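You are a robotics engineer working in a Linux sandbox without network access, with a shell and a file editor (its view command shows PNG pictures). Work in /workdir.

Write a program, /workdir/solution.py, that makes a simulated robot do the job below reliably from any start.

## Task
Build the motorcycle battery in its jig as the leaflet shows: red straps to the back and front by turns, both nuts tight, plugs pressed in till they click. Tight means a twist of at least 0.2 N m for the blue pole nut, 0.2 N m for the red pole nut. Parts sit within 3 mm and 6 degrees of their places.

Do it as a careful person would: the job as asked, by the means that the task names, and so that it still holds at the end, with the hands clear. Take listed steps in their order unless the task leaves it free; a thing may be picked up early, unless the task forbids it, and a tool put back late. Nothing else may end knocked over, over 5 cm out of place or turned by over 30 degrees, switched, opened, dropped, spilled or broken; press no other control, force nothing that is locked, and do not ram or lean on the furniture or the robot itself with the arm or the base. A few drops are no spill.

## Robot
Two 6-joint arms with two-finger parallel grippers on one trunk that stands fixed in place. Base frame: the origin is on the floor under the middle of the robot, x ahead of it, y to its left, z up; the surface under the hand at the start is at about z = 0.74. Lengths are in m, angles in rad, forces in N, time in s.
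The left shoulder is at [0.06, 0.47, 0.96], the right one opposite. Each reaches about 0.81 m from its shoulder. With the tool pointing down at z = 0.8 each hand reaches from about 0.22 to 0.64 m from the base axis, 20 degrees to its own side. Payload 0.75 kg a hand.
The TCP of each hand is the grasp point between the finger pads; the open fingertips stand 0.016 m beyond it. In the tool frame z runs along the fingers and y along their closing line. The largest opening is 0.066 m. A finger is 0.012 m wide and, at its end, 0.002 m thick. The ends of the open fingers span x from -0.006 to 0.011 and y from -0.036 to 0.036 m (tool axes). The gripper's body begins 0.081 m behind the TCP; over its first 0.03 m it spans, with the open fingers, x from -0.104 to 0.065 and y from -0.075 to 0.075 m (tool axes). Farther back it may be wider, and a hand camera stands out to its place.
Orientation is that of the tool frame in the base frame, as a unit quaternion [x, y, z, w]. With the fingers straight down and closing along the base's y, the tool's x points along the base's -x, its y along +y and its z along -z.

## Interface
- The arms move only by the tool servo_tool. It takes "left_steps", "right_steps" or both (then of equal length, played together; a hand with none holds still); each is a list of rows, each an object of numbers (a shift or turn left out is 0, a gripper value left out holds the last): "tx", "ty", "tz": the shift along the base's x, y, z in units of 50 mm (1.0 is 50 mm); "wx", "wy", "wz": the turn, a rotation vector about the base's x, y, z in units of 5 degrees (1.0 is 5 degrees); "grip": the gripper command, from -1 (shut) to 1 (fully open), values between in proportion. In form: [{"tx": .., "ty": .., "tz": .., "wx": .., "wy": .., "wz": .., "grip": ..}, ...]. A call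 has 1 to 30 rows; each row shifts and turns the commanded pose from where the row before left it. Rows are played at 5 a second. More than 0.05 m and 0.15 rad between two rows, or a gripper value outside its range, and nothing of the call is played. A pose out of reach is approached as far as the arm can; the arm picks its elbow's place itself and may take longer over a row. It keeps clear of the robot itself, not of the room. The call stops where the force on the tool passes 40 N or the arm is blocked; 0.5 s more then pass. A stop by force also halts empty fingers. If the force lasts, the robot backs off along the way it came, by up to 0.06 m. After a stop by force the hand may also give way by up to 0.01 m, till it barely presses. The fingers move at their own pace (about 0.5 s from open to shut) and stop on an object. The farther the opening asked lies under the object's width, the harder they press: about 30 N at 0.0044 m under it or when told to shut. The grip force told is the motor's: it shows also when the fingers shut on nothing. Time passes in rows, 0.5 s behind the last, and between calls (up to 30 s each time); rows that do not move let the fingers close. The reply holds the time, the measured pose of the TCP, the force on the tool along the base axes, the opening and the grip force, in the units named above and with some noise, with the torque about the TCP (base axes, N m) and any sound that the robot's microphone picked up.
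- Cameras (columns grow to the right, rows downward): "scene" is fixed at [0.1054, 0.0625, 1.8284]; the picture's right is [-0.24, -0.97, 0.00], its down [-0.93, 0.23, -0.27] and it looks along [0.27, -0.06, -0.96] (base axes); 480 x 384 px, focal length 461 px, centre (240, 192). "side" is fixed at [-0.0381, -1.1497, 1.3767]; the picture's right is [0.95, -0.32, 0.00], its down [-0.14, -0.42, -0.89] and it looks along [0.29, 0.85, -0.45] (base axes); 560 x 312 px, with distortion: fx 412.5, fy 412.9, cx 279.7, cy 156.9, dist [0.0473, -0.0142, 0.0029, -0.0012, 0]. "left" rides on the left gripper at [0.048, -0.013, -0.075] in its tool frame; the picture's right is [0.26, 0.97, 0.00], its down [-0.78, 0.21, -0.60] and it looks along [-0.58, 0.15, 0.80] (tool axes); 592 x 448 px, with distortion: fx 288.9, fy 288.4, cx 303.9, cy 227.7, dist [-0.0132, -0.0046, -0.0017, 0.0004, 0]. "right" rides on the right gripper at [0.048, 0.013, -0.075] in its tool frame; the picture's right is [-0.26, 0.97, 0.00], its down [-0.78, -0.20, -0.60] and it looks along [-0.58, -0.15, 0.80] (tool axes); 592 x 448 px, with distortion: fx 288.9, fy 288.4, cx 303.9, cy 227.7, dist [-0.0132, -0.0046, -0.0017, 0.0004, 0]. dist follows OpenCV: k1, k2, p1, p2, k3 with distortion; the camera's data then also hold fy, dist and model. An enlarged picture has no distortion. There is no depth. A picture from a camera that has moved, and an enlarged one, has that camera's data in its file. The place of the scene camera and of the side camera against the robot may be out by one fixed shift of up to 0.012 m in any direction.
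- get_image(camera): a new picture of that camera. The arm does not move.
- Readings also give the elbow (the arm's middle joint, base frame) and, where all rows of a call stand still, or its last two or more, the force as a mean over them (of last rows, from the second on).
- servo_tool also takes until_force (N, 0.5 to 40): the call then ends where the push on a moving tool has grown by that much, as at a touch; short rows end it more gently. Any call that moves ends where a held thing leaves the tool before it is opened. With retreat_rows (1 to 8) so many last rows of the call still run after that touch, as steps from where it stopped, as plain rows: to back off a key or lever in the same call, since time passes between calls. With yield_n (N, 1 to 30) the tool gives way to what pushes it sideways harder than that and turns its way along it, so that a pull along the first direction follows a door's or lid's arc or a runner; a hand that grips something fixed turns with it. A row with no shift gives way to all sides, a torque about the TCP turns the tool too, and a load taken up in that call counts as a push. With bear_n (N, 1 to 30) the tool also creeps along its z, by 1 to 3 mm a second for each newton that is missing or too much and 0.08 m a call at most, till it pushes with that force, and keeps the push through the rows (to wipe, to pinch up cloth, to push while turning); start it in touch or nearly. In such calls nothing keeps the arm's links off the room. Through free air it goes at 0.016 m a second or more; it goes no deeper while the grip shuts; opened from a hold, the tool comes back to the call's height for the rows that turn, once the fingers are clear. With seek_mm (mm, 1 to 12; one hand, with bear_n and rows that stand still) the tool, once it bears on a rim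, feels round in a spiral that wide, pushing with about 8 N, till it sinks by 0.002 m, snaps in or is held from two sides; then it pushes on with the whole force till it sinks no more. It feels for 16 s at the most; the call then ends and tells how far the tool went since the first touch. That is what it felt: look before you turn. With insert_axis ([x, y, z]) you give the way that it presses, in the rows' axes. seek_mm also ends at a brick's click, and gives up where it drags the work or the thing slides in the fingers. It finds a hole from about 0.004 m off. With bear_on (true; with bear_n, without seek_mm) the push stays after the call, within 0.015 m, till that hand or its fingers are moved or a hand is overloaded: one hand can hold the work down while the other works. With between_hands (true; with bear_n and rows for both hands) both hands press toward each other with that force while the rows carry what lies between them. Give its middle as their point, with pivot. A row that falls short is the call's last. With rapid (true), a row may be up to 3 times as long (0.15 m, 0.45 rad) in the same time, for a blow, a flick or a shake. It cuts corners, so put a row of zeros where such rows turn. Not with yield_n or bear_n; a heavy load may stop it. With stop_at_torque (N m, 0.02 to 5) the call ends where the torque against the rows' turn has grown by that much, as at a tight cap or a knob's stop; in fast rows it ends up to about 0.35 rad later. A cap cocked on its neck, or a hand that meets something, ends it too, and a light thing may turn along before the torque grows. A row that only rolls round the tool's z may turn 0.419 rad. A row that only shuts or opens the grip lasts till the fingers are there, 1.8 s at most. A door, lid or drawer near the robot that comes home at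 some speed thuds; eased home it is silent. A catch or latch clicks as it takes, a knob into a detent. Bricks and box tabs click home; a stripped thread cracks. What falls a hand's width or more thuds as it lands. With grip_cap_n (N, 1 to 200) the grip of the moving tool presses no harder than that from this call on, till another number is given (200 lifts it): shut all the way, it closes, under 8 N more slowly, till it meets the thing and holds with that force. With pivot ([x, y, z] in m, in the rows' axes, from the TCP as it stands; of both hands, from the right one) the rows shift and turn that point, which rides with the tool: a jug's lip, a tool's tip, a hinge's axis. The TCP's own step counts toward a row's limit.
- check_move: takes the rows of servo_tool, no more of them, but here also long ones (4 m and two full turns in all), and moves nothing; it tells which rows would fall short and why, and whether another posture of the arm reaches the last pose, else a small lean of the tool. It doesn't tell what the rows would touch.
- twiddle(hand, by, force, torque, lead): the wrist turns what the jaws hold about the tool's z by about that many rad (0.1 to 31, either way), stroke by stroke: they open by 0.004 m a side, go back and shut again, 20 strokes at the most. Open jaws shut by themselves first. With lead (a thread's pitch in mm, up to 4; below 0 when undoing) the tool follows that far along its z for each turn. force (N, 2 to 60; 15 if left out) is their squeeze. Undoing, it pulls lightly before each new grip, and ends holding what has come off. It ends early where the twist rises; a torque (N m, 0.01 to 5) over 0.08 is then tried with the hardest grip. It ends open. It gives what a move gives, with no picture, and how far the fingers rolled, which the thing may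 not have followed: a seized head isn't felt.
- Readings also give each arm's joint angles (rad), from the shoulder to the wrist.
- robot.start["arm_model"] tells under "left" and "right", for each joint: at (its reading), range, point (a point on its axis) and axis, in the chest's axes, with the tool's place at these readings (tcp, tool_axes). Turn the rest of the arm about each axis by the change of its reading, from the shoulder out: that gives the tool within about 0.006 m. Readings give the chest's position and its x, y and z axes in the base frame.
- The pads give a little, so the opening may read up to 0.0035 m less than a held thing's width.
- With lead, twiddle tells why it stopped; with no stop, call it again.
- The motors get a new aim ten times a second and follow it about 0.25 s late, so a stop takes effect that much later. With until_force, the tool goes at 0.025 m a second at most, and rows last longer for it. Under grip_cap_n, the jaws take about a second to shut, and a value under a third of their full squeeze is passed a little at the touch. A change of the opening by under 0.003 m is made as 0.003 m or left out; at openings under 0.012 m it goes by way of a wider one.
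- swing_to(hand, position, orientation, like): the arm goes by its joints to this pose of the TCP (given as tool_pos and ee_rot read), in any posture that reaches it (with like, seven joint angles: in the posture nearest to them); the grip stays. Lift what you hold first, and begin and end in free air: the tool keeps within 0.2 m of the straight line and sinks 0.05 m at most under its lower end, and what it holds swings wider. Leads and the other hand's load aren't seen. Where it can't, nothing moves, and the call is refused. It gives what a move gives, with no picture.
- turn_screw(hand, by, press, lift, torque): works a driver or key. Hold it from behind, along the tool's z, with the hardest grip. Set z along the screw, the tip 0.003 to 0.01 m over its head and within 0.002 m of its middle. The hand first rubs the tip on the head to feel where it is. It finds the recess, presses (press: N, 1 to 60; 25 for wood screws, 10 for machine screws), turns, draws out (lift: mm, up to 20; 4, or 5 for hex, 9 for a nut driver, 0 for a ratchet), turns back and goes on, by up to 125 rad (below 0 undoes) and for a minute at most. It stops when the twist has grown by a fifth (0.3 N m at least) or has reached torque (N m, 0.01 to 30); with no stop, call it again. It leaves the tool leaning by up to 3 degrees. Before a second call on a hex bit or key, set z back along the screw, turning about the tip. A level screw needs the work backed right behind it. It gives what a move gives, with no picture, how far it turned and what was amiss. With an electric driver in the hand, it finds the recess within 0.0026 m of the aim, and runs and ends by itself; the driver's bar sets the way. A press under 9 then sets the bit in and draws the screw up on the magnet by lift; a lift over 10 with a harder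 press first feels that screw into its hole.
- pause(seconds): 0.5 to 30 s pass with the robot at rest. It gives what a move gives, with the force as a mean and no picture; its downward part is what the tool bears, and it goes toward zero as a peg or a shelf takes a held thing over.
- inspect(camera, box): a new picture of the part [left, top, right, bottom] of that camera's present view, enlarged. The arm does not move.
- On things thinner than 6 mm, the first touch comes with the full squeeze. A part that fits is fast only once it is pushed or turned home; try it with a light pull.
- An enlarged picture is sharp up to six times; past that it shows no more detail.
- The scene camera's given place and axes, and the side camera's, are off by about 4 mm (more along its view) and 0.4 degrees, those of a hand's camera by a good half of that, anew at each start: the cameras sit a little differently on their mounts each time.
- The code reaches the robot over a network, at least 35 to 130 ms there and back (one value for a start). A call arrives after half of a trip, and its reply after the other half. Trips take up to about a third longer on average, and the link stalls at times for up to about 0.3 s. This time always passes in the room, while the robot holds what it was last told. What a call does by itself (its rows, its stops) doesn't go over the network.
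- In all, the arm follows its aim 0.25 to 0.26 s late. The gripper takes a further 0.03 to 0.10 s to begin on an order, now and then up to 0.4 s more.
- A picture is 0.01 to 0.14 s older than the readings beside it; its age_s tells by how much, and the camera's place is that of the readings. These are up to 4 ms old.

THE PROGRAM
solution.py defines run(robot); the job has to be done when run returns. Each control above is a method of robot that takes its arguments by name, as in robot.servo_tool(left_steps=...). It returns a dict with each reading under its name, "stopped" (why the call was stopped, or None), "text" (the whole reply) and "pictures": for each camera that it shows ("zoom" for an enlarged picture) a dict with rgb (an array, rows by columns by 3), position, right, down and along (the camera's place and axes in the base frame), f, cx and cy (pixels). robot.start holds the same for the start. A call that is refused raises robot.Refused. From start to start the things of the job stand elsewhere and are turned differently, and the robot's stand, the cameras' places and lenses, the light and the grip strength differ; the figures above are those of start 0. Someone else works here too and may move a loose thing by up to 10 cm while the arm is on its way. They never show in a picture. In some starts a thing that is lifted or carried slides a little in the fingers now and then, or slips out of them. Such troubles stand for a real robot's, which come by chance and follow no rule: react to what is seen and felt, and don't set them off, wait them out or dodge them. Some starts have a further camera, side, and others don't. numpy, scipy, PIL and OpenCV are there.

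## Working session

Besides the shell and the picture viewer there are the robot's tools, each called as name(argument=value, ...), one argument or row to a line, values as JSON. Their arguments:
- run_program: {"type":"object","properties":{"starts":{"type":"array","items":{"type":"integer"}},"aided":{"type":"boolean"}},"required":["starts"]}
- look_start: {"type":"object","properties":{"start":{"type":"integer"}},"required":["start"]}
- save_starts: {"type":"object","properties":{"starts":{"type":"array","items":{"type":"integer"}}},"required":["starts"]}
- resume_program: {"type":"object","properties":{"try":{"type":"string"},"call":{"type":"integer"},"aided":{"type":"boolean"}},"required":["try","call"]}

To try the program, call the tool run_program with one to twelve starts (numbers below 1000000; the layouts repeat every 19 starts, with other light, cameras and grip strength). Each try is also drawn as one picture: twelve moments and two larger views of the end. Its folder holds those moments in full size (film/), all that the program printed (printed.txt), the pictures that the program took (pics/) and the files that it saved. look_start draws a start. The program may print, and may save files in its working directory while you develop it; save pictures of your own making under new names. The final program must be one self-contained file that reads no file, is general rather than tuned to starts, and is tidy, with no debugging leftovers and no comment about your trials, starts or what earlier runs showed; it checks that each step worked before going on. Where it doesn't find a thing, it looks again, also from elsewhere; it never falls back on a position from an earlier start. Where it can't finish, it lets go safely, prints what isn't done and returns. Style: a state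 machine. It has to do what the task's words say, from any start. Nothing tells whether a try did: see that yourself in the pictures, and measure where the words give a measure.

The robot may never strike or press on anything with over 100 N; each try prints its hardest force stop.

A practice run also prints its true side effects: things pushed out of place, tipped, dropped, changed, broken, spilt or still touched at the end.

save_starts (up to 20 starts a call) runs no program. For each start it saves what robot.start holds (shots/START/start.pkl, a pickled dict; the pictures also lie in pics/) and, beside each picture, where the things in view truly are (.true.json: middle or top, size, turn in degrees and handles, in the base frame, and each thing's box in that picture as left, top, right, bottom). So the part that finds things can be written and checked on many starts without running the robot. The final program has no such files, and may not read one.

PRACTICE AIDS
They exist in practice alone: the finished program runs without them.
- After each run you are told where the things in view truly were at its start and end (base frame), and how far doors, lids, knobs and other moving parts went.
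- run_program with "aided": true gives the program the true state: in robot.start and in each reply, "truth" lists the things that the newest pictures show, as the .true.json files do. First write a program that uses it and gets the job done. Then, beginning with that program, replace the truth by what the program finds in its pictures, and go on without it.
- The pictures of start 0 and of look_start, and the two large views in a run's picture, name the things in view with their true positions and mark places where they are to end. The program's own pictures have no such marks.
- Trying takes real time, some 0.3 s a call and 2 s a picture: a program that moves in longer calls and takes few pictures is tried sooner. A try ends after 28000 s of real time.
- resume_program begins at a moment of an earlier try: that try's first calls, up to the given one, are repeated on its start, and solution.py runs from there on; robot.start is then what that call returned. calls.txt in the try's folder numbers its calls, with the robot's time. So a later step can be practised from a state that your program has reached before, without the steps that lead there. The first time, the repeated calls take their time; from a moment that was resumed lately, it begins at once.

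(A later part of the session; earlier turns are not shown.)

```bash
cd /workdir; cat src/s3_vision.py src/s4_models.py
```

```text
# ---------------------------------------------------------------- matching shapes to pictures

ANY, BRIGHT, DARK, RED, BLUE, YELLOW, GREEN, NOT_GREEN, NOT_BLUE = range(9)

PAD = 80

# score: the share of a shape's edges that is found; evidence also grows with their number.
Fit = namedtuple('Fit', 'pose score evidence information')


def channels(rgb):
    """What is higher inside an edge of each kind than outside it."""
    r, g, b = rgb[..., 0], rgb[..., 1], rgb[..., 2]
    total = r + g + b + 0.2
    light = 0.35 * np.log(total)
    green = (2 * g - r - b) / total
    blue = (b - r) / total
    return np.stack([light, light, -light, (r - np.maximum(g, b)) / total, blue,
                     1.3 * (0.65 * r + 0.35 * g - b) / total, green, -green, -blue], -1)


class Shape:
    """Points on the edges of a thing, and the solids with which it hides them.

    A row holds a point, the edge's direction, the way into the thing, the kind of edge and
    two face normals: the edge shows where just one of those faces is turned to the eye.
    """

    def __init__(self, *placed):
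        self.rows = np.zeros((0, 16))
        self.solids = []
        for shape, pose in placed:
            rows = shape.rows.copy()
            rows[:, :3] = apply(pose, rows[:, :3])
            for k in (3, 6, 10, 13):
                rows[:, k:k + 3] = rows[:, k:k + 3] @ pose[:3, :3].T
            self.rows = np.r_[self.rows, rows]
            self.solids += [(solid, back @ inverse(pose)) for solid, back in shape.solids]

    def add(self, solid):
        self.solids.append((solid, np.eye(4)))

    def line(self, a, b, inward, kind, count, faces=(UP, -UP)):
        a, b = np.array(a, float), np.array(b, float)
        t = (np.arange(count)[:, None] + 1) / (count + 1)
        rest = np.r_[unit(b - a), inward, kind, faces[0], faces[1]]
        self.rows = np.r_[self.rows, np.c_[a + (b - a) * t, np.tile(rest, (count, 1))]]

    def rectangle(self, x, y, z, kind, counts):
        for k in (0, 1):
            self.line((x[0], y[k], z), (x[1], y[k], z), (0, 1 - 2 * k, 0), kind, counts[0])
            self.line((x[k], y[0], z), (x[k], y[1], z), (1 - 2 * k, 0, 0), kind, counts[1])

    def circle(self, centre, radius, kind, count=20, axes=np.eye(3)):
        for d in polygon(0, 0, 0, 1, count) @ axes.T:
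            along = np.cross(axes[:, 2], d) * MM
            self.line(centre + radius * d - along, centre + radius * d + along, -d, kind, 1)

    def outline(self, layers, kind, around=1, upward=3):
        """The silhouette of a convex body given as polygons, one above the other."""
        layers = np.array(layers)
        ahead = np.roll(layers, -1, 1)
        sides = unit(np.cross(ahead[:-1] - layers[:-1], layers[1:] - layers[:-1]))
        ends = np.broadcast_to(UP, sides[:1].shape)
        faces = np.r_[-ends, sides, ends]
        around = np.broadcast_to(around, layers.shape[1])
        upward = np.broadcast_to(upward, len(sides))
        for i, j in np.ndindex(layers.shape[:2]):
            pair = faces[i, j], faces[i + 1, j]
            self.line(layers[i, j], ahead[i, j], -pair[0] - pair[1], kind, around[j], pair)
            if i < len(sides):
                pair = sides[i, j - 1], sides[i, j]
                self.line(layers[i, j], layers[i + 1, j], -pair[0] - pair[1], kind, upward[i], pair)

    def body(self, layers, kind, around=1, upward=3):
        self.outline(layers, kind, around, upward)
        self.add(Solid(layers))

    def cloud(self):
        return np.concatenate([apply(inverse(back), solid.cloud()) for solid, back in self.solids])

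    def hides(self, points, eye, margin):
        hidden = np.zeros(len(points), bool)
        for solid, back in self.solids:
            hidden |= solid.hides(apply(back, points), apply(back, eye), margin)
        return hidden


class View:
    """One picture, freed of distortion, with its camera's pose in the world."""

    def __init__(self, picture, camera=None):
        self.focal = np.array([picture['f'], picture.get('fy', picture['f'])])
        self.centre = np.array([picture['cx'], picture['cy']]) - 0.5
        rgb = picture['rgb']
        if 'dist' in picture:
            matrix = np.r_[np.c_[np.diag(self.focal), self.centre], [[0, 0, 1]]]
            rgb = cv2.undistort(rgb, matrix, np.array(picture['dist'], float))
        self.image = rgb.astype(np.float32) / 255
        self.size = np.array(rgb.shape[1::-1])
        self.camera = told_pose(picture) if camera is None else camera
        self.blockers = []
        self.slopes = functools.cache(self.slopes)

    def pixels(self, points):
        X = apply(inverse(self.camera), points)
        return X[..., :2] / np.maximum(X[..., 2:], 1e-4) * self.focal + self.centre

    def scale(self, point):
        """Pixels to the metre at a point."""
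        return self.focal[0] / np.linalg.norm(point - self.camera[:3, 3])

    def on_level(self, pixels, z):
        """Where the rays through these pixels meet the level z."""
        flat = (np.asarray(pixels) - self.centre) / self.focal
        rays = np.concatenate([flat, np.ones_like(flat[..., :1])], -1) @ self.camera[:3, :3].T
        return self.camera[:3, 3] + rays * (z - self.camera[2, 3]) / rays[..., 2:]

    def sees(self, points, border=4):
        u = self.pixels(points)
        seen = ((u > border) & (u < self.size - 1 - border)).all(-1)
        for shape, pose, margin in self.blockers:
            back = inverse(pose)
            seen[seen] = ~shape.hides(apply(back, points[seen]), apply(back, self.camera[:3, 3]), margin)
        return seen

    def showing(self, shape, pose):
        """Which of the shape's edge points can be seen."""
        eye = apply(inverse(pose), self.camera[:3, 3])
        rows = shape.rows
        toward = unit(eye - rows[:, :3])
        shown = (toward * rows[:, 10:13]).sum(1) * (toward * rows[:, 13:16]).sum(1) < 0
        shown[shown] = self.sees(apply(pose, rows[shown, :3]))
        shown[shown] = ~shape.hides((rows[:, :3] + 0.7 * MM * toward)[shown], eye, -0.2 * MM)
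        return shown

    def normals(self, rows, pose):
        u, along, inside = (self.pixels(apply(pose, rows[:, :3] + 1e-4 * d))
                            for d in (0, rows[:, 3:6], rows[:, 6:9]))
        across = unit(along - u)[:, ::-1] * (-1, 1)
        return u, across * np.where((across * (inside - u)).sum(1) < 0, -1, 1)[:, None]

    def match(self, u, across, kinds, reach):
        """For each point the distance to the likeliest edge across it, and that edge's weight."""
        steps = np.arange(-np.ceil(reach) - 4, np.ceil(reach) + 5)
        profile = 0
        for aside in (-1.5, 0, 1.5):
            at = (u + aside * across[:, ::-1] * (-1, 1))[:, None] + across[:, None] * steps[:, None]
            profile += cv2.remap(self.image, np.float32(at), None, cv2.INTER_LINEAR,
                                 borderMode=cv2.BORDER_REPLICATE) / 3
        slopes = gaussian_filter1d(channels(profile), 0.9, axis=1, order=1, mode='nearest')
        slopes[..., ANY] = np.sqrt(slopes[..., ANY] ** 2 + 0.5 * (slopes[..., [RED, BLUE, GREEN]] ** 2).sum(-1))
        each = np.arange(len(u))
        g = slopes[each, :, kinds]
        peaks = (g >= np.roll(g, 1, 1)) & (g > np.roll(g, -1, 1)) & (g > 0.004) & (np.abs(steps) <= reach + 1)
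        merit = peaks * np.sqrt(np.clip(g, 0, 0.06)) * np.exp(-(steps / reach) ** 2)
        best = np.clip(merit.argmax(1), 1, len(steps) - 2)
        a, b, c = (g[each, best + k] for k in (-1, 0, 1))
        distance = steps[best] + np.clip(0.5 * (a - c) / np.minimum(a - 2 * b + c, -1e-9), -1, 1)
        return distance, peaks[each, best] * np.clip(b / 0.02, 0, 1)

    def jacobian(self, rows, pose, across):
        """Pixels across each edge for a twist of the thing in its own axes."""
        T = inverse(self.camera) @ pose
        X = apply(T, rows[:, :3])
        scaled = across * self.focal / X[:, 2:]
        g = np.c_[scaled, -(scaled * X[:, :2]).sum(1) / X[:, 2]] @ T[:3, :3]
        return np.c_[g, np.cross(rows[:, :3], g)]

    def fit(self, shape, expected, covariance, pose):
        """Pulls the shape onto the picture's edges, beginning at a pose."""
        blur = float(np.clip(self.scale(pose[:3, 3]) / 4000, 1, 2))
        prior = np.linalg.inv(covariance)
        for turn, reach in enumerate(blur * np.array([8, 6, 4, 3, 2, 2])):
            if turn in (0, 2):
                rows = shape.rows[self.showing(shape, pose)]
            if len(rows) < 10:
                return Fit(expected, 0.0, -np.inf, np.zeros((6, 6)))
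            u, across = self.normals(rows, pose)
            distance, weight = self.match(u, across, rows[:, 9].astype(int), reach)
            J = self.jacobian(rows, pose, across)
            pull = prior @ untwist(inverse(expected) @ pose)
            step = np.zeros(6)
            for width in (reach, reach / 2, max(0.6 * blur, reach / 4)):
                w = 0.3 * weight / (1 + ((distance - J @ step) / width) ** 2) ** 2 / blur ** 2
                information = J.T @ (J * w[:, None])
                step = np.linalg.solve(information + prior, J.T @ (w * distance) - pull)
            pose = pose @ twist(step)
        hits = weight * np.exp(-((distance - J @ step) / blur) ** 2)
        return Fit(pose, hits.mean(), (hits - 0.3).sum(), information)

    def slopes(self, cell):
        """The slopes of each channel, down and to the right, in the picture made so many times smaller."""
        small = channels(cv2.GaussianBlur(self.image, (0, 0), max(1.0, 0.7 * cell))[::cell, ::cell])
        return [np.pad(g.transpose(2, 0, 1), ((0, 0), (PAD, PAD), (PAD, PAD))) for g in np.gradient(small, axis=(0, 1))]

    def guesses(self, shape, pose, reach, rolls, scales):
        """The merits and poses at which the shape, shifted in the picture by up to reach pixels, meets most edges."""
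        rows = shape.rows[self.showing(shape, pose)]
        count = len(rows)
        if count < 10:
            return []
        rows = rows[::count // 300 + 1]
        kinds = rows[:, 9].astype(int)
        u, across = self.normals(rows, pose)
        cell = max(1, round(reach / 16))
        m = int(reach / cell) + 1
        down, right = (sliding_window_view(g, (2 * m + 1,) * 2, (1, 2)) for g in self.slopes(cell))
        middle = u.mean(0)
        X = apply(inverse(self.camera) @ pose, rows[:, :3].mean(0))
        found = []
        for roll, scale in itertools.product(rolls, scales):
            R = rot_z(roll)[:2, :2]
            x, y = np.round(((u - middle) @ R.T * scale + middle) / cell).astype(int).T + PAD - m
            nx, ny = np.float32(R @ across.T)[..., None, None]
            slope = nx * right[kinds, y, x] + ny * down[kinds, y, x]
            slope[kinds == ANY] = np.abs(slope[kinds == ANY])
            merit = (np.clip(slope, -0.01, 0.03).mean(0) - 0.004) * np.sqrt(count)
            peaks = np.argwhere(merit == cv2.dilate(merit, np.ones((5, 5))))
            for y, x in sorted(peaks, key=lambda peak: -merit[tuple(peak)])[:3]:
                ray = unit(np.r_[X[:2] / X[2] + cell * np.array([x - m, y - m]) / self.focal, 1])
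                change = frame(R=rot(np.cross(unit(X), ray))) @ frame(X * (1 / scale - 1), rot(unit(X) * roll))
                found.append((merit[y, x], self.camera @ change @ inverse(self.camera) @ pose))
        return found

    def search(self, shape, poses, covariance, reach, rolls=(0,), scales=(1,), count=3):
        """The best fit within reach, in metres, of any of some poses."""
        guesses = [(merit, pose, start) for pose in poses for merit, start in
                   self.guesses(shape, pose, reach * self.scale(apply(pose, shape.rows[:, :3].mean(0))), rolls, scales)]
        starts = [guess[1:] for guess in sorted(guesses, key=lambda guess: -guess[0])[:count]]
        return max((self.fit(shape, pose, covariance, start) for pose, start in starts + [(poses[0], poses[0])]),
                   key=lambda fit: fit.evidence)

    def patches(self, colour, size):
        """The middles of patches of a colour that are about so many pixels across, the clearest first."""
        r, g, b = np.moveaxis(self.image, -1, 0)
        tint = {RED: r - np.maximum(g, b) - np.maximum(g - b, 0), GREEN: g - np.maximum(r, b),
                BLUE: b - np.maximum(r, g), YELLOW: np.minimum(r, g) - b - np.abs(r - g) / 2}[colour] / (r + g + b + 0.2)
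        near = cv2.GaussianBlur(tint, (0, 0), size / 4)
        merit = np.minimum(near, near - cv2.GaussianBlur(tint, (0, 0), size))
        peaks = np.argwhere((merit == cv2.dilate(merit, np.ones((int(size) | 1,) * 2))) & (merit > 0.02))
        return [peak[::-1] for peak in sorted(peaks, key=lambda peak: -merit[tuple(peak)])]


def told_pose(picture):
    u, _, v = np.linalg.svd(np.c_[picture['right'], picture['down'], picture['along']])
    return frame(picture['position'], u @ v)


# ---------------------------------------------------------------- what things look like

FINGERTIP = np.array([3.3, 0, 15.6]) * MM       # middle of the fingers' ends, in the tool's axes

# The case stands on the table with its front toward -x and the minus end toward +y.
CASE_X, CASE_Y, RIM, CASE_FLOOR = 36.75 * MM, 70.25 * MM, 107.5 * MM, 10.5 * MM
CELL_Y = (2.5 - np.arange(6)) * 23 * MM


def finger_solids(opening):
    sections = ((15.6, -1.6, 8.3, 0, 1.6), (-32, -19, 20, 4, 24), (-50, -27, 27, 5, 26), (-80, -18, 18, 8, 26))
    return [Solid([(x * MM, side * (opening / 2 + y * MM), z * MM)
                   for z, x0, x1, y0, y1 in sections for x in (x0, x1) for y in (y0, y1)])
            for side in (-1, 1)]


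def hand_shape(opening):
    """The outline of the fingertips as the hand's own camera sees it."""
    shape = Shape()
    for side in (-1, 1):
        back, front, outer, back_up, outer_up = (
            (x * MM, side * (opening / 2 + y * MM), z * MM) for x, y, z in
            ((-1.6, 0, 15.6), (8.3, 0, 15.6), (8.3, 1.6, 15.6), (-11.6, 2.7, -13), (11.3, 9.9, -1.1)))
        shape.line(back, front, (0, side, -1), DARK, 10)
        shape.line(back, back_up, (0, side, 0), DARK, 16)
        shape.line(outer, outer_up, (-1, 0, 0), DARK, 12)
    return shape


def hand_shadow(opening):
    shape = Shape()
    for solid in finger_solids(opening):
        shape.add(solid)
    return shape


def case_shape():
    shape = Shape()
    shape.rectangle((-CASE_X, CASE_X), (-CASE_Y, CASE_Y), RIM, BRIGHT, (24, 46))
    for y in CELL_Y:
        shape.rectangle((-34.25 * MM, 34.25 * MM), (y - 10.25 * MM, y + 10.25 * MM), RIM, DARK, (14, 4))
    for x, y in itertools.product((-CASE_X, CASE_X), (-CASE_Y, CASE_Y)):
        shape.line((x, y, 0.032), (x, y, RIM), (-x, -y, 0), ANY, 20)
    shape.rectangle((-59.5 * MM, 59.5 * MM), (-99.5 * MM, 99.5 * MM), 6 * MM, BRIGHT, (30, 50))
    for y, kind in ((53.5 * MM, BLUE), (-53.5 * MM, RED)):
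        shape.circle(np.array([-CASE_X, y, 80.3 * MM]), 9.5 * MM, kind, 16, rot_y(np.pi / 2))
    shape.add(box((-CASE_X, -CASE_Y, 0), (CASE_X, CASE_Y, RIM)))
    for end in (-1, 1):
        shape.add(box((-0.024, end * CASE_Y, 0), (0.024, end * (CASE_Y + 0.013), 0.026)))
        for y in (-0.043, 0.043):
            shape.add(box((end * CASE_X, y - 0.011, 0), (end * (CASE_X + 0.013), y + 0.011, 0.026)))
    return shape


# Every part has its origin in the middle of its foot. A group has its red strap toward +x.
STRAP_X, POST_TOP = 19 * MM, 141 * MM


def post_shape():
    """The brass end of a post, with the origin in its top."""
    shape = Shape()
    shape.body([polygon(0, 0, z * MM, r * MM, 20) for z, r in ((-13, 4), (-1.5, 4), (0, 3.1))], YELLOW, 1, (10, 1))
    shape.circle(np.zeros(3), 3.1 * MM, ANY, 12)
    return shape


def group_shape(post):
    """Post is +1 for one on the red strap, -1 for one on the grey strap, 0 for none."""
    shape = Shape((post_shape(), frame((post * STRAP_X, 0, POST_TOP)))) if post else Shape()
    shape.body([oblong((-32.8, 32.8), (-6.7, 6.7), z) * MM for z in (0, 90)], BLUE, (14, 0, 14, 0), 18)
    for y in ((-9, -7.3), (7.3, 9)):
        shape.body([oblong((-31, 31), y, z) * MM for z in (0, 87)], NOT_BLUE, (16, 0, 16, 0), 18)
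    for side, lug in ((1, 5), (-1, 9)):
        layers = [oblong((side * 19 - 5.7 + c, side * 19 + 5.7 - c), (c - 7.7, 7.7 - c), z) * MM
                  for z, c in ((96.6, 0), (107, 0), (108, 1))]
        shape.outline(layers, RED if side > 0 else ANY, 5, (4, 0))
        shape.add(Solid(layers))
        shape.add(box(np.array([side * 19 - 5, -lug, 86]) * MM, np.array([side * 19 + 5, lug, 97]) * MM))
    if post:
        shape.circle(np.array([post * STRAP_X, 0, 110 * MM]), 7.5 * MM, BRIGHT)
        shape.add(column(post * STRAP_X, 0, 7.5 * MM, 108 * MM, 110 * MM))
        shape.add(column(post * STRAP_X, 0, 4 * MM, 110 * MM, 128 * MM))
    return shape


COVER_TOP, RIDGE_TOP, RIDGE_X = 24 * MM, 36 * MM, 21 * MM


def cover_shape():
    """It lies as on the case: the ridge toward +x, the minus end toward +y."""
    shape = Shape()
    shape.body([oblong((-40.5, 40.5), (-74, 74), z) * MM for z in (0, 24)], DARK, (14, 24, 14, 24), 4)
    shape.rectangle((8 * MM, 34 * MM), (-74 * MM, 74 * MM), RIDGE_TOP, ANY, (4, 24))
    shape.add(box((8 * MM, -74 * MM, COVER_TOP), (34 * MM, 74 * MM, RIDGE_TOP)))
    for y in CELL_Y:
        shape.circle(np.array([RIDGE_X, y, RIDGE_TOP]), 5.2 * MM, DARK, 14)
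    for end, kind in ((1, BLUE), (-1, RED)):
        shape.circle(np.array([-STRAP_X, end * CELL_Y[0], COVER_TOP]), 5.15 * MM, DARK, 14)
        shape.circle(np.array([-STRAP_X, end * 34.4 * MM, COVER_TOP]), 9 * MM, kind)
    return shape


def ring_shape(radius, bore, height, kind, collar=0):
    shape = Shape()
    shape.body([polygon(0, 0, z * MM, radius * MM, 32) for z in (collar, height)], kind, 1, 4)
    shape.circle(height * MM * UP, radius * MM, ANY, 24)
    shape.circle(height * MM * UP, bore * MM, DARK, 24)
    shape.add(column(0, 0, 8 * MM, 0, height * MM))
    return shape


def plug_shape():
    shape = Shape()
    shape.body([polygon(0, 0, z * MM, r * MM, 32) for z, r in ((11, 8.8), (23.2, 8.8), (24, 8))], YELLOW, 1, (6, 0))
    shape.body([polygon(0, 0, z * MM, r * MM, 16) for z, r in ((0, 3.3), (3, 4.8), (11, 4.8))], YELLOW, 1, (2, 4))
    shape.circle(24 * MM * UP, 8 * MM, ANY, 16)
    return shape


def leaflet_shape():
    """The origin is in the middle of its lower edge."""
    corners = np.array([(0, -210, 2), (0, 210, 2), (156, 210, 270), (156, -210, 270)]) * MM
    face = unit(np.array([-270, 0, 156]))
    shape = Shape()
    for a, b in zip(corners, np.roll(corners, -1, 0)):
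        shape.line(a, b, corners.mean(0) - (a + b) / 2, BRIGHT, 40, (face, -face))
    shape.add(Solid([corners, corners * (1, 1, 0) + (0.002, 0, 0)]))
    return shape


CASE, LEAFLET, POST = case_shape(), leaflet_shape(), post_shape()

# What a part is supplied in: its foot's height there, and about that foot the holder and what hides the part.
Holder = namedtuple('Holder', 'height solid screen')
RACK = Holder(6 * MM, box((-0.04, -0.024, -0.006), (0.04, 0.024, 0.026)), box((-0.04, -0.011, -0.006), (0.04, 0.011, 0.07)))
TRAY = Holder(7 * MM, box((-0.02, -0.02, -0.007), (0.02, 0.02, 0.0105)), box((-0.02, -0.02, -0.007), (0.02, 0.02, 0.01)))


class Kind:
    """A sort of part; sizes are given in mm and angles in degrees.

    grip: where the fingertips take it; width: how wide it is there; mark: the colour and place of
    a patch by which it is first noticed; holds: the turns and slides of a hand that holds it
    (any turn, for a round part); sides: how it may lie, as turns from upright; squeeze: the grip
    force in N; pad: where, across the fingertip, it is held.
    """

    def __init__(self, name, shape, grip, width, mark, holds=None, sides=((0, 90, 0),),
                 holder=None, squeeze=200, pad=3.3):
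        self.name, self.shape, self.grip, self.width = name, shape, np.array(grip) * MM, width * MM
        self.colour, self.mark = mark[0], np.array(mark[1:]) * MM
        self.round = holds is None
        self.holds = np.array(holds or [(turn, 0) for turn in range(0, 360, 15)]) * (DEG, MM)
        self.squeeze, self.pad = squeeze, np.r_[pad * MM, FINGERTIP[1:]]
        self.cloud = shape.cloud()
        self.middle = (self.cloud.min(0) + self.cloud.max(0)) / 2
        self.rests = [np.eye(4)]
        for side in sides:
            pose = frame(R=rot(np.array(side) * DEG)) @ frame(-self.middle)
            self.rests.append(raised(pose, -apply(pose, self.cloud)[:, 2].min()))
        self.holder, self.supplied = holder, Shape((shape, np.eye(4)))
        if holder:
            self.supplied.add(holder.screen)

    def grasp(self, turn, slide, lean):
        """The tool's pose in the part's axes. A leaning finger puts its lower corner to the grip."""
        R = hand_axes(turn, lean)
        point = self.grip + (0, slide, 5 * MM * abs(np.sin(lean))) + 4.5 * MM * R[:, 2] * (1, 1, 0)
        return frame(point - R @ self.pad, R)

    def doubt(self, covariance):
        """A round part's turn about its own axis is not to be fitted."""
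        keep = np.r_[np.ones(5), not self.round]
        return covariance * np.outer(keep, keep) + 1e-9 * np.eye(6)


MINUS, PLAIN, PLUS = (
    Kind(name, group_shape(post), (0, 0, 99.5), 49.6, (RED, 19, 0, 104), ((90, 0), (-90, 0)),
         ((90, 0, 0), (-90, 0, 0)), RACK)
    for name, post in (('minus end group', -1), ('plate group', 0), ('plus end group', 1)))
COVER = Kind('cover', cover_shape(), (21, 0, 26.5), 26, (RED, -19, -34.4, 24),
             list(itertools.product((90, -90), (0, 23, -23, 46, -46))), ())
SEAL = Kind('seal', ring_shape(10.5, 4.5, 8, GREEN), (0, 0, 2), 21, (GREEN, 0, 0, 4), squeeze=9)
BUSH = Kind('bush', ring_shape(8.5, 4.4, 9, YELLOW), (0, 0, 2.5), 17, (YELLOW, 0, 0, 4.5))
BLUE_NUT, RED_NUT = (
    Kind(name, ring_shape(11.9, 4.1, 15, colour, 4.2), (0, 0, 5), 24, (colour, 0, 0, 10), pad=1)
    for name, colour in (('blue nut', BLUE), ('red nut', RED)))
PLUG = Kind('plug', plug_shape(), (0, 0, 15), 17.6, (YELLOW, 0, 0, 17), sides=((0, 90, 0), (0, 180, 0)), holder=TRAY)
GROUPS, NUTS = (MINUS, PLAIN, PLUS), (BLUE_NUT, RED_NUT)
KINDS = GROUPS + NUTS + (COVER, SEAL, BUSH, PLUG)


# ---------------------------------------------------------------- the leaflet's steps

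COVER_SEAT = frame((0, 0, 101 * MM))
POST_END = CASE_FLOOR + POST_TOP
PITCH = 1.25 * MM
TIGHT = 0.33            # N m at the wrist, with a margin over what the leaflet asks

# seat: the part's place in the case's axes; entry: its height over the seat when it first meets
# what guides it; depth: how far it must sink from there to be in; catch: how far off it still goes in.
Step = namedtuple('Step', 'name kind seat entry depth catch')


def leaflet_steps(far_end):
    """The plugs go in from the far end of their row on, so that the hand never passes over one."""
    steps = [Step(f'{kind.name} in cell {cell + 1}', kind, frame((0, CELL_Y[cell], CASE_FLOOR), rot_z(cell % 2 * np.pi)),
                  RIM - CASE_FLOOR, 12 * MM, 2 * MM)
             for kind, cell in ((MINUS, 0), (PLAIN, 2), (PLAIN, 4), (PLAIN, 1), (PLAIN, 3), (PLUS, 5))]
    steps.append(Step('cover', COVER, COVER_SEAT, 29 * MM, 6 * MM, 2 * MM))
    for kinds, height, depth in (((SEAL, SEAL), 125, 5), ((BUSH, BUSH), 133, 5), (NUTS, 142, 4.5)):
        steps += [Step(f'{kind.name} on the {pole} post', kind, frame((-STRAP_X, y, height * MM)),
                       POST_END - height * MM, depth * MM, 1.5 * MM)
                  for kind, pole, y in zip(kinds, ('minus', 'plus'), CELL_Y[[0, 5]])]
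    return steps + [Step(f'plug in cell {cell + 1}', PLUG, frame((RIDGE_X, CELL_Y[cell], 126 * MM)), 11 * MM, 5 * MM, 1.7 * MM)
                    for cell in np.argsort(-far_end * CELL_Y)]
```

```bash
cd /workdir; cat src/s5_look.py src/s6_plan.py
```

```text
# ---------------------------------------------------------------- looking

class SceneCamera:
    def __init__(self, robot):
        self.robot, self.name = robot, 'scene'

    def camera(self):
        return told_pose(self.robot.start['pictures']['scene'])


def look(eye, points=None):
    """A picture from a hand or the scene camera, enlarged to these points if any are given."""
    whole = View(eye.robot.start['pictures'][eye.name], eye.camera())
    if points is not None:
        u = np.clip(whole.pixels(np.reshape(points, (-1, 3))), 0, whole.size)
        half = whole.size / 2 * max(1 / 5, ((np.ptp(u, axis=0) + 24) / whole.size).max())
    if points is None or half[0] > 0.4 * whole.size[0]:
        picture = eye.robot.get_image(camera=eye.name)['pictures'][eye.name]
    else:
        middle = np.clip((u.min(0) + u.max(0)) / 2, half, whole.size - half)
        corners = [int(round(v)) for v in (*(middle - half), *(middle + half))]
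        picture = eye.robot.inspect(camera=eye.name, box=corners)['pictures']['zoom']
    view = View(picture, eye.camera())
    if isinstance(eye, Arm):
        view.blockers.append((hand_shadow(eye.opening), eye.tool(), 1.2 * MM))
    return view


def around(shape, pose, spare):
    """Points that span a shape with some room to spare."""
    points = apply(pose, shape.rows[:, :3])
    return np.concatenate([points + spare * np.array(side) for side in itertools.product((-1, 1), repeat=3)])


def seen_from(arm, pose):
    """Covariance, in a thing's own axes, of where it shows given the doubt about the camera."""
    return carried(inverse(pose) @ frame(arm.camera()[:3, 3]), arm.camera_covariance())


def resting(kind, pose, level, height, tilt, turn):
    """Covariance, in its own axes, of a part's pose from the doubts in mm and degrees along the world's."""
    return kind.doubt(carried(frame(kind.middle, pose[:3, :3].T),
                              spread(np.array([level, level, height]) * MM, np.array([tilt, tilt, turn]) * DEG)))


def on_table(xs, ys, yaws):
    return [frame((x, y, TABLE), rot_z(yaw * DEG)) for x, y, yaw in itertools.product(xs, ys, yaws)]


def find_case(scene):
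    level = spread((0.05, 0.05, 0.0005), (0.002, 0.002, 0.1))
    poses = on_table(np.arange(0.33, 0.7, 0.08), np.arange(-0.24, 0.33, 0.08), range(-24, 25, 8))
    rough = look(scene).search(CASE, poses, level, 0.05, count=8)
    return look(scene, around(CASE, rough.pose, 0.03)).search(CASE, [rough.pose], level, 0.03, count=6)


def find_leaflet(eye, case):
    view = look(eye)
    view.blockers.append((CASE, case, 0))
    poses = on_table(case[0, 3] + np.arange(0.12, 0.35, 0.07), case[1, 3] + np.arange(-0.21, 0.22, 0.07), range(-27, 28, 3))
    return view.search(LEAFLET, poses, spread((0.05, 0.05, 0.002), (0.002, 0.01, 0.05)), 0.045, count=8)


def find_fingers(arm):
    """Measures how the camera sits on the hand from the fingertips in its picture; gives a score too."""
    shape, tool = hand_shape(arm.opening), arm.camera() @ inverse(arm.mount)
    view = look(arm, around(shape, tool, 2 * MM))
    view.blockers = []
    fit = view.search(shape, [tool], carried(frame(arm.mount[:3, 3]), spread(2.5 * MM, 0.25 * DEG)), 6 * MM)
    return fit.score, inverse(fit.pose) @ view.camera


def sight_case(arm, case):
    """Looks at the case and adds what that tells about the arm to its calibration."""
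    if len(arm.sightings) < 2:
        view = look(arm)
        fit = view.search(CASE, [case], seen_from(arm, case), 0.07, np.arange(-9, 10, 3) * DEG, (0.93, 1, 1.07), 6)
    else:
        view = look(arm, around(CASE, case, 0))
        fit = view.search(CASE, [case], seen_from(arm, case), 0.03 if len(arm.sightings) < 5 else 0.015, count=4)
    if fit.score > 0.4:
        camera = case @ inverse(fit.pose) @ view.camera
        covariance = carried(moved(case, -camera[:3, 3]), np.linalg.inv(fit.information + np.eye(6)))
        arm.sightings.append((arm.q, camera, covariance))
        arm.calibrate()


def lookouts(arm, case, aims, random):
    """Safe and easy poses of the tool in which its camera has one of the aims clear of the fingers."""
    sight = unit(np.array([-0.27, -0.1 * arm.side, 1]))
    for aim in aims:
        eye = np.array([random.uniform(0.18, case[0, 3] + 0.08), -arm.side * random.uniform(-0.15, 0.5),
                        random.uniform(0.97, 1.12)])
        ray, level = unit(aim - eye), rot_z(random.uniform(-1.7, 1.7))[:, 1]
        if np.linalg.norm(aim - eye) < 0.48 and ray[2] < -0.5:
            R = Rotation.align_vectors([ray, level], [sight, (0, 1, 0)], weights=(1000, 1))[0].as_matrix()
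            tool = frame(eye - R @ arm.lens[:3, 3], R)
            if tool[2, 3] > 0.965 and tool[0, 3] > 0.2 and tool[2, 1] ** 2 < 0.4 and arm.strain(tool) < 0.7:
                yield tool


def calibration_poses(arm, case, random):
    """Yields, one after the other, the views of the case that tell most about the arm."""
    aim = case[:3, 3] + 0.07 * UP
    poses = list(lookouts(arm, case, [aim] * 1700, random))
    senses = np.array([arm.sensitivity(arm.joints_for(tool)) for tool in poses])
    distances = np.array([np.linalg.norm(tool[:3, 3] - aim) for tool in poses])
    while poses:
        gain = np.linalg.slogdet(senses @ arm.doubt @ senses.transpose(0, 2, 1) + spread(0.6 * MM, 0.15 * DEG))[1]
        effort = [np.abs(difference(tool, arm.tool())[3:]).max() for tool in poses]
        best = np.argmax(gain - 0.4 * np.array(effort) - distances * (20 if len(arm.sightings) < 2 else 3))
        senses, distances = np.delete(senses, best, 0), np.delete(distances, best)
        yield poses.pop(best)


def survey_poses(arms, table, near, random):
    """Yields the arm and pose that best show what has not been seen yet, most of all near a point."""
    spots = np.array(list(itertools.product(np.arange(0.18, 0.8, 0.025), np.arange(-0.6, 0.68, 0.025), [TABLE + 0.01])))
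    wanted = np.exp(-(np.linalg.norm((spots - near)[:, :2] / (0.25, 0.5), axis=1)) ** 2)
    choices, qualities = [], []
    for arm in arms:
        view = View(arm.robot.start['pictures'][arm.name])
        for tool in lookouts(arm, table.case, random.choice(spots, 2000), random):
            if tool[2, 2] < -0.75:
                view.camera = tool @ arm.lens
                view.blockers = [(hand_shadow(MAX_OPENING), tool, 2 * MM), (CASE, table.case, 0.01), (LEAFLET, table.leaflet, 0)]
                steep = unit(view.camera[:3, 3] - spots)[:, 2]
                choices.append((arm, tool))
                qualities.append(view.sees(spots, 25) * np.clip((steep - 0.6) / 0.25, 0, 1))
    while True:
        best = np.argmax(np.dot(qualities, wanted))
        wanted *= 1 - 0.85 * qualities.pop(best)
        yield choices.pop(best)


def explanations(view, table, pixel, colour):
    """For each kind and way of lying, the part that best explains a patch of colour, and its fit."""
    for kind in (kind for kind in KINDS if kind.colour == colour):
        for rest, level in itertools.product(kind.rests, table.levels(view, pixel)):
            upright = tilt_of(rest) < 0.1
            supplied = upright and kind.holder is not None and level == TABLE
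            mark = view.on_level(pixel, level + apply(rest, kind.mark)[2] + (kind.holder.height if supplied else 0))
            if not table.has_room(view, mark) or level > TABLE and not kind.round:
                continue
            lever = np.linalg.norm((apply(rest, kind.cloud) - apply(rest, kind.mark))[:, :2], axis=1).max()
            yaws = [0] if kind.round and abs(rest[2, 2]) > 0.9 else np.arange(0, 2 * np.pi, min(0.26, 6 * MM / lever))
            poses = [frame(mark, rot_z(yaw) @ rest[:3, :3]) @ frame(-kind.mark) for yaw in yaws]
            part = Part(kind, None, supplied)
            fit = view.search(part.shape, poses, resting(kind, rest, 6, 1, 0.5, 6), 7 * MM)
            part.pose = fit.pose
            yield part, fit


def scan(eye, table, missing):
    """Adds the missing parts that show from here to the table."""
    view = look(eye)
    fingers = view.blockers
    size = 0.018 * view.focal[0] / (view.camera[2, 3] - TABLE)
    for colour in (RED, GREEN, BLUE, YELLOW):
        for pixel in view.patches(colour, size):
            if not any(kind.colour == colour for kind in missing()):
                break
            view.blockers = fingers + table.blockers()
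            rivals = sorted((pair for pair in explanations(view, table, pixel, colour) if pair[1].score > 0.3),
                            key=lambda pair: -pair[1].evidence)[:4]
            if not rivals:
                continue
            close = look(eye, around(rivals[0][0].shape, rivals[0][0].pose, 0.012))
            close.blockers += table.blockers()
            part, fit = max(((part, close.search(part.shape, [part.pose], resting(part.kind, part.pose, 4, 1, 0.5, 4), 4 * MM))
                             for part, _ in rivals), key=lambda pair: pair[1].evidence)
            if fit.score > 0.45 and fit.evidence > 12 and part.kind in missing():
                part.pose = fit.pose
                table.add(part)


# ---------------------------------------------------------------- the table, and ways to move things

TRAVEL = TABLE + 0.18           # height at which the lowest point of hand and load passes over all else
TABLE_FRONT = -0.19             # how far the table can be used in front of the case's middle
HAND_BODY = [box((-0.027, -0.076, -0.112), (0.027, 0.076, -0.079)),
             box((0.02, -0.028, -0.125), (0.068, 0.028, -0.071)),
             box((-0.105, -0.026, -0.14), (-0.02, 0.026, -0.086)),
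             column(0, 0, 0.045, -0.25, -0.11)]
HAND_CLOUD = np.concatenate([solid.cloud(0.012) for solid in finger_solids(0.04) + HAND_BODY])
LEANS = sorted(np.arange(-135, 136, 5) * DEG, key=abs)
MAX_SLANT = 56 * DEG

# grasp: the tool's pose in the part's axes; target: where the part is to go; last: whether that is its seat.
Move = namedtuple('Move', 'cost arm part lean grasp target last')
NO_MOVE = Move(np.inf, None, None, None, None, None, False)


class Part:
    def __init__(self, kind, pose, supplied=False):
        self.kind, self.pose, self.supplied = kind, pose, supplied
        self.fitted = False
        self.failures = []          # arms and leans with which moving it went wrong

    @property
    def shape(self):
        return self.kind.supplied if self.supplied else self.kind.shape


class Table:
    """What is known to stand on the table."""

    def __init__(self, case, leaflet):
        self.case, self.leaflet = case, leaflet
        self.parts = []
        self.fixed = np.r_[apply(case, CASE.cloud()), apply(leaflet, LEAFLET.solids[0][0].cloud(6 * MM))]

    def add(self, part):
        self.parts.append(part)
        if part.supplied:
            self.fixed = np.r_[self.fixed, apply(part.pose, part.kind.holder.solid.cloud())]

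    def obstacles(self, but):
        return np.concatenate([self.fixed] + [apply(part.pose, part.kind.cloud)
                                              for part in self.parts if part is not but])

    def blockers(self, but=()):
        """The shapes that may hide others, but for some parts or shapes."""
        things = [(part.kind.shape, part.pose) for part in self.parts if part not in but]
        return [(shape, pose, 0.3 * MM) for shape, pose in things + [(CASE, self.case), (LEAFLET, self.leaflet)]
                if shape not in but]

    def levels(self, view, pixel):
        """The heights of the surfaces on which a thing that shows at a pixel may lie."""
        heights = [TABLE]
        for cover in (part for part in self.parts if part.kind is COVER):
            for top, low, high in ((COVER_TOP, -0.04, 0.008), (RIDGE_TOP, 0.008, 0.034)):
                x, y, _ = apply(inverse(cover.pose), view.on_level(pixel, cover.pose[2, 3] + top + 6 * MM))
                if low < x < high and abs(y) < 0.074 and cover.fitted:
                    heights.append(cover.pose[2, 3] + top)
        return heights

    def has_room(self, view, point):
        """Whether a point is over the table and clear of all that is known."""
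        return (0.15 < point[0] < 0.85 and abs(point[1]) < 0.7 and unit(view.camera[:3, 3] - point)[2] > 0.45
                and view.sees(point[None] + 3 * MM * np.r_[np.eye(3)[:2], -np.eye(3)[:2]], 8).all())

    def free_spots(self, part, rest, yaws):
        """Poses with room around them in which the part can be put down between the arms."""
        cell, corner = 4 * MM, np.array([0.1, -0.5])
        free = np.ones((180, 250), bool)
        taken = np.clip((self.obstacles(part)[:, :2] - corner) / cell, 0, (179, 249)).astype(int)
        free[taken[:, 0], taken[:, 1]] = False
        free[:int((max(0.22, self.case[0, 3] + TABLE_FRONT) - corner[0]) / cell)] = False
        room = distance_transform_edt(free) * cell
        places = np.array(list(itertools.product(np.arange(0.26, 0.66, 0.012), np.arange(-0.3, 0.3, 0.012))))
        for yaw in np.arange(yaws) * 2 * np.pi / yaws:
            pose = frame(R=rot_z(yaw)) @ rest
            footprint = np.unique(np.round(apply(pose, part.kind.cloud)[:, :2] / (2 * cell)), axis=0) * 2 * cell
            cells = ((places[:, None] + footprint - corner) / cell).astype(int)
            gap = room[cells[..., 0], cells[..., 1]].min(1)
            for y in (-0.12, -0.04, 0.04, 0.12):
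                best = np.argmax(np.where(gap > 0.014, np.minimum(gap, 0.05), -1)
                                 - 0.2 * np.linalg.norm(places - (0.32, y), axis=1))
                if gap[best] > 0.014:
                    yield Stance(self, part, moved(pose, (*places[best], TABLE)))


def clearance(tool, solids, points):
    """The least distance of the hand from some points."""
    local, least = apply(inverse(tool), points), 0.012
    for solid in solids:
        near = local[((local > solid.points.min(0) - least) & (local < solid.points.max(0) + least)).all(1)]
        least = min(least, solid.distance(near).min(initial=least))
    return least


def trunk_gap(arm, tool):
    """How far the hand, where the robot reckons it to be, stays from the robot's own trunk."""
    if tool[0, 3] > 0.38:
        return 0.1
    x, y, z = apply(arm.chain(arm.joints_for(tool))[0], HAND_CLOUD).T
    return min(np.maximum(x - 0.18, z - 0.83).min(), np.max([x - 0.15, 0.36 - abs(y), z - 0.95], axis=0).min())


def hover(arm, tool, height, point=FINGERTIP):
    """The pose raised, and tipped toward the shoulder about a point of the tool if it is too far."""
    tool = raised(tool, height)
    pivot = apply(tool, point)
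    tip = turned_about(pivot, rot(unit(np.cross(UP, arm.shoulder - pivot)) * DEG))
    for _ in range(35):
        if arm.stretch(tool) < 0.598:
            break
        tool = tip @ tool
    return tool


class Stance:
    """A pose of a part, from which it has to go straight up by so much, and how it can be held there."""

    def __init__(self, table, part, pose, rise=0.03, gap=12 * MM):
        self.table, self.part, self.pose, self.rise = table, part, pose, rise
        self.fingers = finger_solids(min(part.kind.width + gap, MAX_OPENING))
        self.efforts = functools.cache(self.efforts)

    def points(self):
        points = self.table.obstacles(self.part)
        return points[np.linalg.norm(points - self.pose[:3, 3] - 0.1 * UP, axis=1) < 0.27]

    def efforts(self, arm, lean):
        """What speaks against each of the part's holds."""
        kind = self.part.kind
        return np.array([self.effort(arm, self.pose @ kind.grasp(turn, slide, lean)) + abs(slide) / 0.04
                         for turn, slide in kind.holds])

    def effort(self, arm, tool, slack=0.0):
        """What speaks against a pose of the tool here; slack widens the limits."""
        slant = np.arccos(np.clip(-tool[2, 2], -1, 1))
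        if slant > MAX_SLANT + slack / 3 or abs(tool[2, 1]) > 0.13 + slack:
            return np.inf
        strain = max(arm.strain(tool), arm.strain(raised(tool, self.rise)))
        if strain >= 1 + slack or (strain := max(strain, (0.03 - trunk_gap(arm, tool)) / 0.02)) >= 1 + slack:
            return np.inf
        above = hover(arm, tool, 0.07)
        fingers = clearance(tool, self.fingers, self.points)
        body = min(clearance(tool, HAND_BODY, self.points),
                   apply(tool, HAND_CLOUD[HAND_CLOUD[:, 2] < -0.06])[:, 2].min() - TABLE,
                   clearance(above, self.fingers + HAND_BODY, self.points) if above[2, 2] != tool[2, 2] else 1)
        if fingers < (0.5 - 10 * slack) * MM or body < (3 - 10 * slack) * MM:
            return np.inf
        return (0.5 * (slant / (25 * DEG)) ** 2 + 2 * strain ** 2
                + 2 * max(0, 1 - fingers / (5 * MM)) ** 2 + 3 * max(0, 1 - body / (12 * MM)) ** 2)


def best_move(arms, start, end, limit=np.inf):
    """The easiest way for one arm to take a part from one stance to another, if it costs less than the limit."""
    part, kind, best = start.part, start.part.kind, NO_MOVE
    tilts = np.array([tilt_of(start.pose), tilt_of(end.pose)])
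    for lean, arm in itertools.product(LEANS, arms):
        slants = np.abs(abs(lean) - tilts)
        if slants.max() > MAX_SLANT or 0.5 * (slants ** 2).sum() / (25 * DEG) ** 2 > min(limit, best.cost):
            continue
        warned = sum(3 for failed in part.failures if failed[0] is arm and abs(failed[1] - lean) < 8 * DEG)
        picks = start.efforts(arm, lean) + (0.3 if lean < 0 else 0) + warned
        if picks.min() >= min(limit, best.cost):
            continue
        places = end.efforts(arm, lean)
        i, j = (picks.argmin(), places.argmin()) if kind.round else [(picks + places).argmin()] * 2
        if picks[i] + places[j] < min(limit, best.cost):
            target = end.pose @ frame(R=rot_z(kind.holds[j, 0] - kind.holds[i, 0]))
            best = Move(picks[i] + places[j], arm, part, lean, kind.grasp(*kind.holds[i], lean), target, False)
    return best


def best_relay(arms, start, spots, onward, best=NO_MOVE):
    """The first move, if any is better than the best so far, by way of a spot from which the way costs onward."""
    for spot in spots:
        first = best_move(arms, start, spot, best.cost)
        if first.arm:
            cost = first.cost + onward(spot, best.cost - first.cost)
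            best = first._replace(cost=cost) if cost < best.cost else best
    return best


def plan(table, arms, parts, goal):
    """The first move on the easiest way to bring one of some like parts to a goal, by way of the table if need be."""
    kind = parts[0].kind
    detour = 7.0 if kind.holder else 4.0
    starts = [Stance(table, part, part.pose)
              for part in sorted(parts, key=lambda part: np.linalg.norm((part.pose - goal.pose)[:2, 3]))]
    best = NO_MOVE
    for start in starts:
        move = best_move(arms, start, goal, best.cost - 0.5)
        best = move._replace(last=True) if move.arm else best
    for start in starts:
        if best.cost < detour:
            break
        spots = list(table.free_spots(start.part, kind.rests[0], 1 if kind.round else 12))
        to_goal = functools.cache(lambda spot: detour + best_move(arms, spot, goal).cost)
        best = best_relay(arms, start, spots, lambda spot, limit: to_goal(spot), best)
        for rest in kind.rests if best.arm is None else ():
            if tilt_of(rest) < min(tilt_of(start.pose) + 0.3, 2):
                best = best_relay(arms, start, table.free_spots(start.part, rest, 12), lambda spot, limit: detour + best_relay(
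                    arms, spot, spots, lambda second, _: to_goal(second), NO_MOVE._replace(cost=limit)).cost, best)
        if best.arm:
            break
    return best


def best_stroke(table, arms, nut):
    """The arm, its lean and the highest and lowest turn between which it can best screw a nut on."""
    stance, turns = Stance(table, nut, nut.pose, 0.015, 9 * MM), nut.kind.holds[:, 0]
    best = 0, None
    for lean, arm in itertools.product(np.arange(0, 51, 5) * DEG, arms):
        easy = np.tile(stance.efforts(arm, lean) < 1.7 + 0.5 * (lean / (25 * DEG)) ** 2, 2)
        for first in range(len(turns)):
            count = np.argmin(np.r_[easy[first:first + len(turns) - 3], False]) - 1
            merit = count / (1 + (lean / (30 * DEG)) ** 2)
            if merit > best[0]:
                best = merit, (arm, lean, turns[first] + count * turns[1], turns[first])
    return best[1]
```

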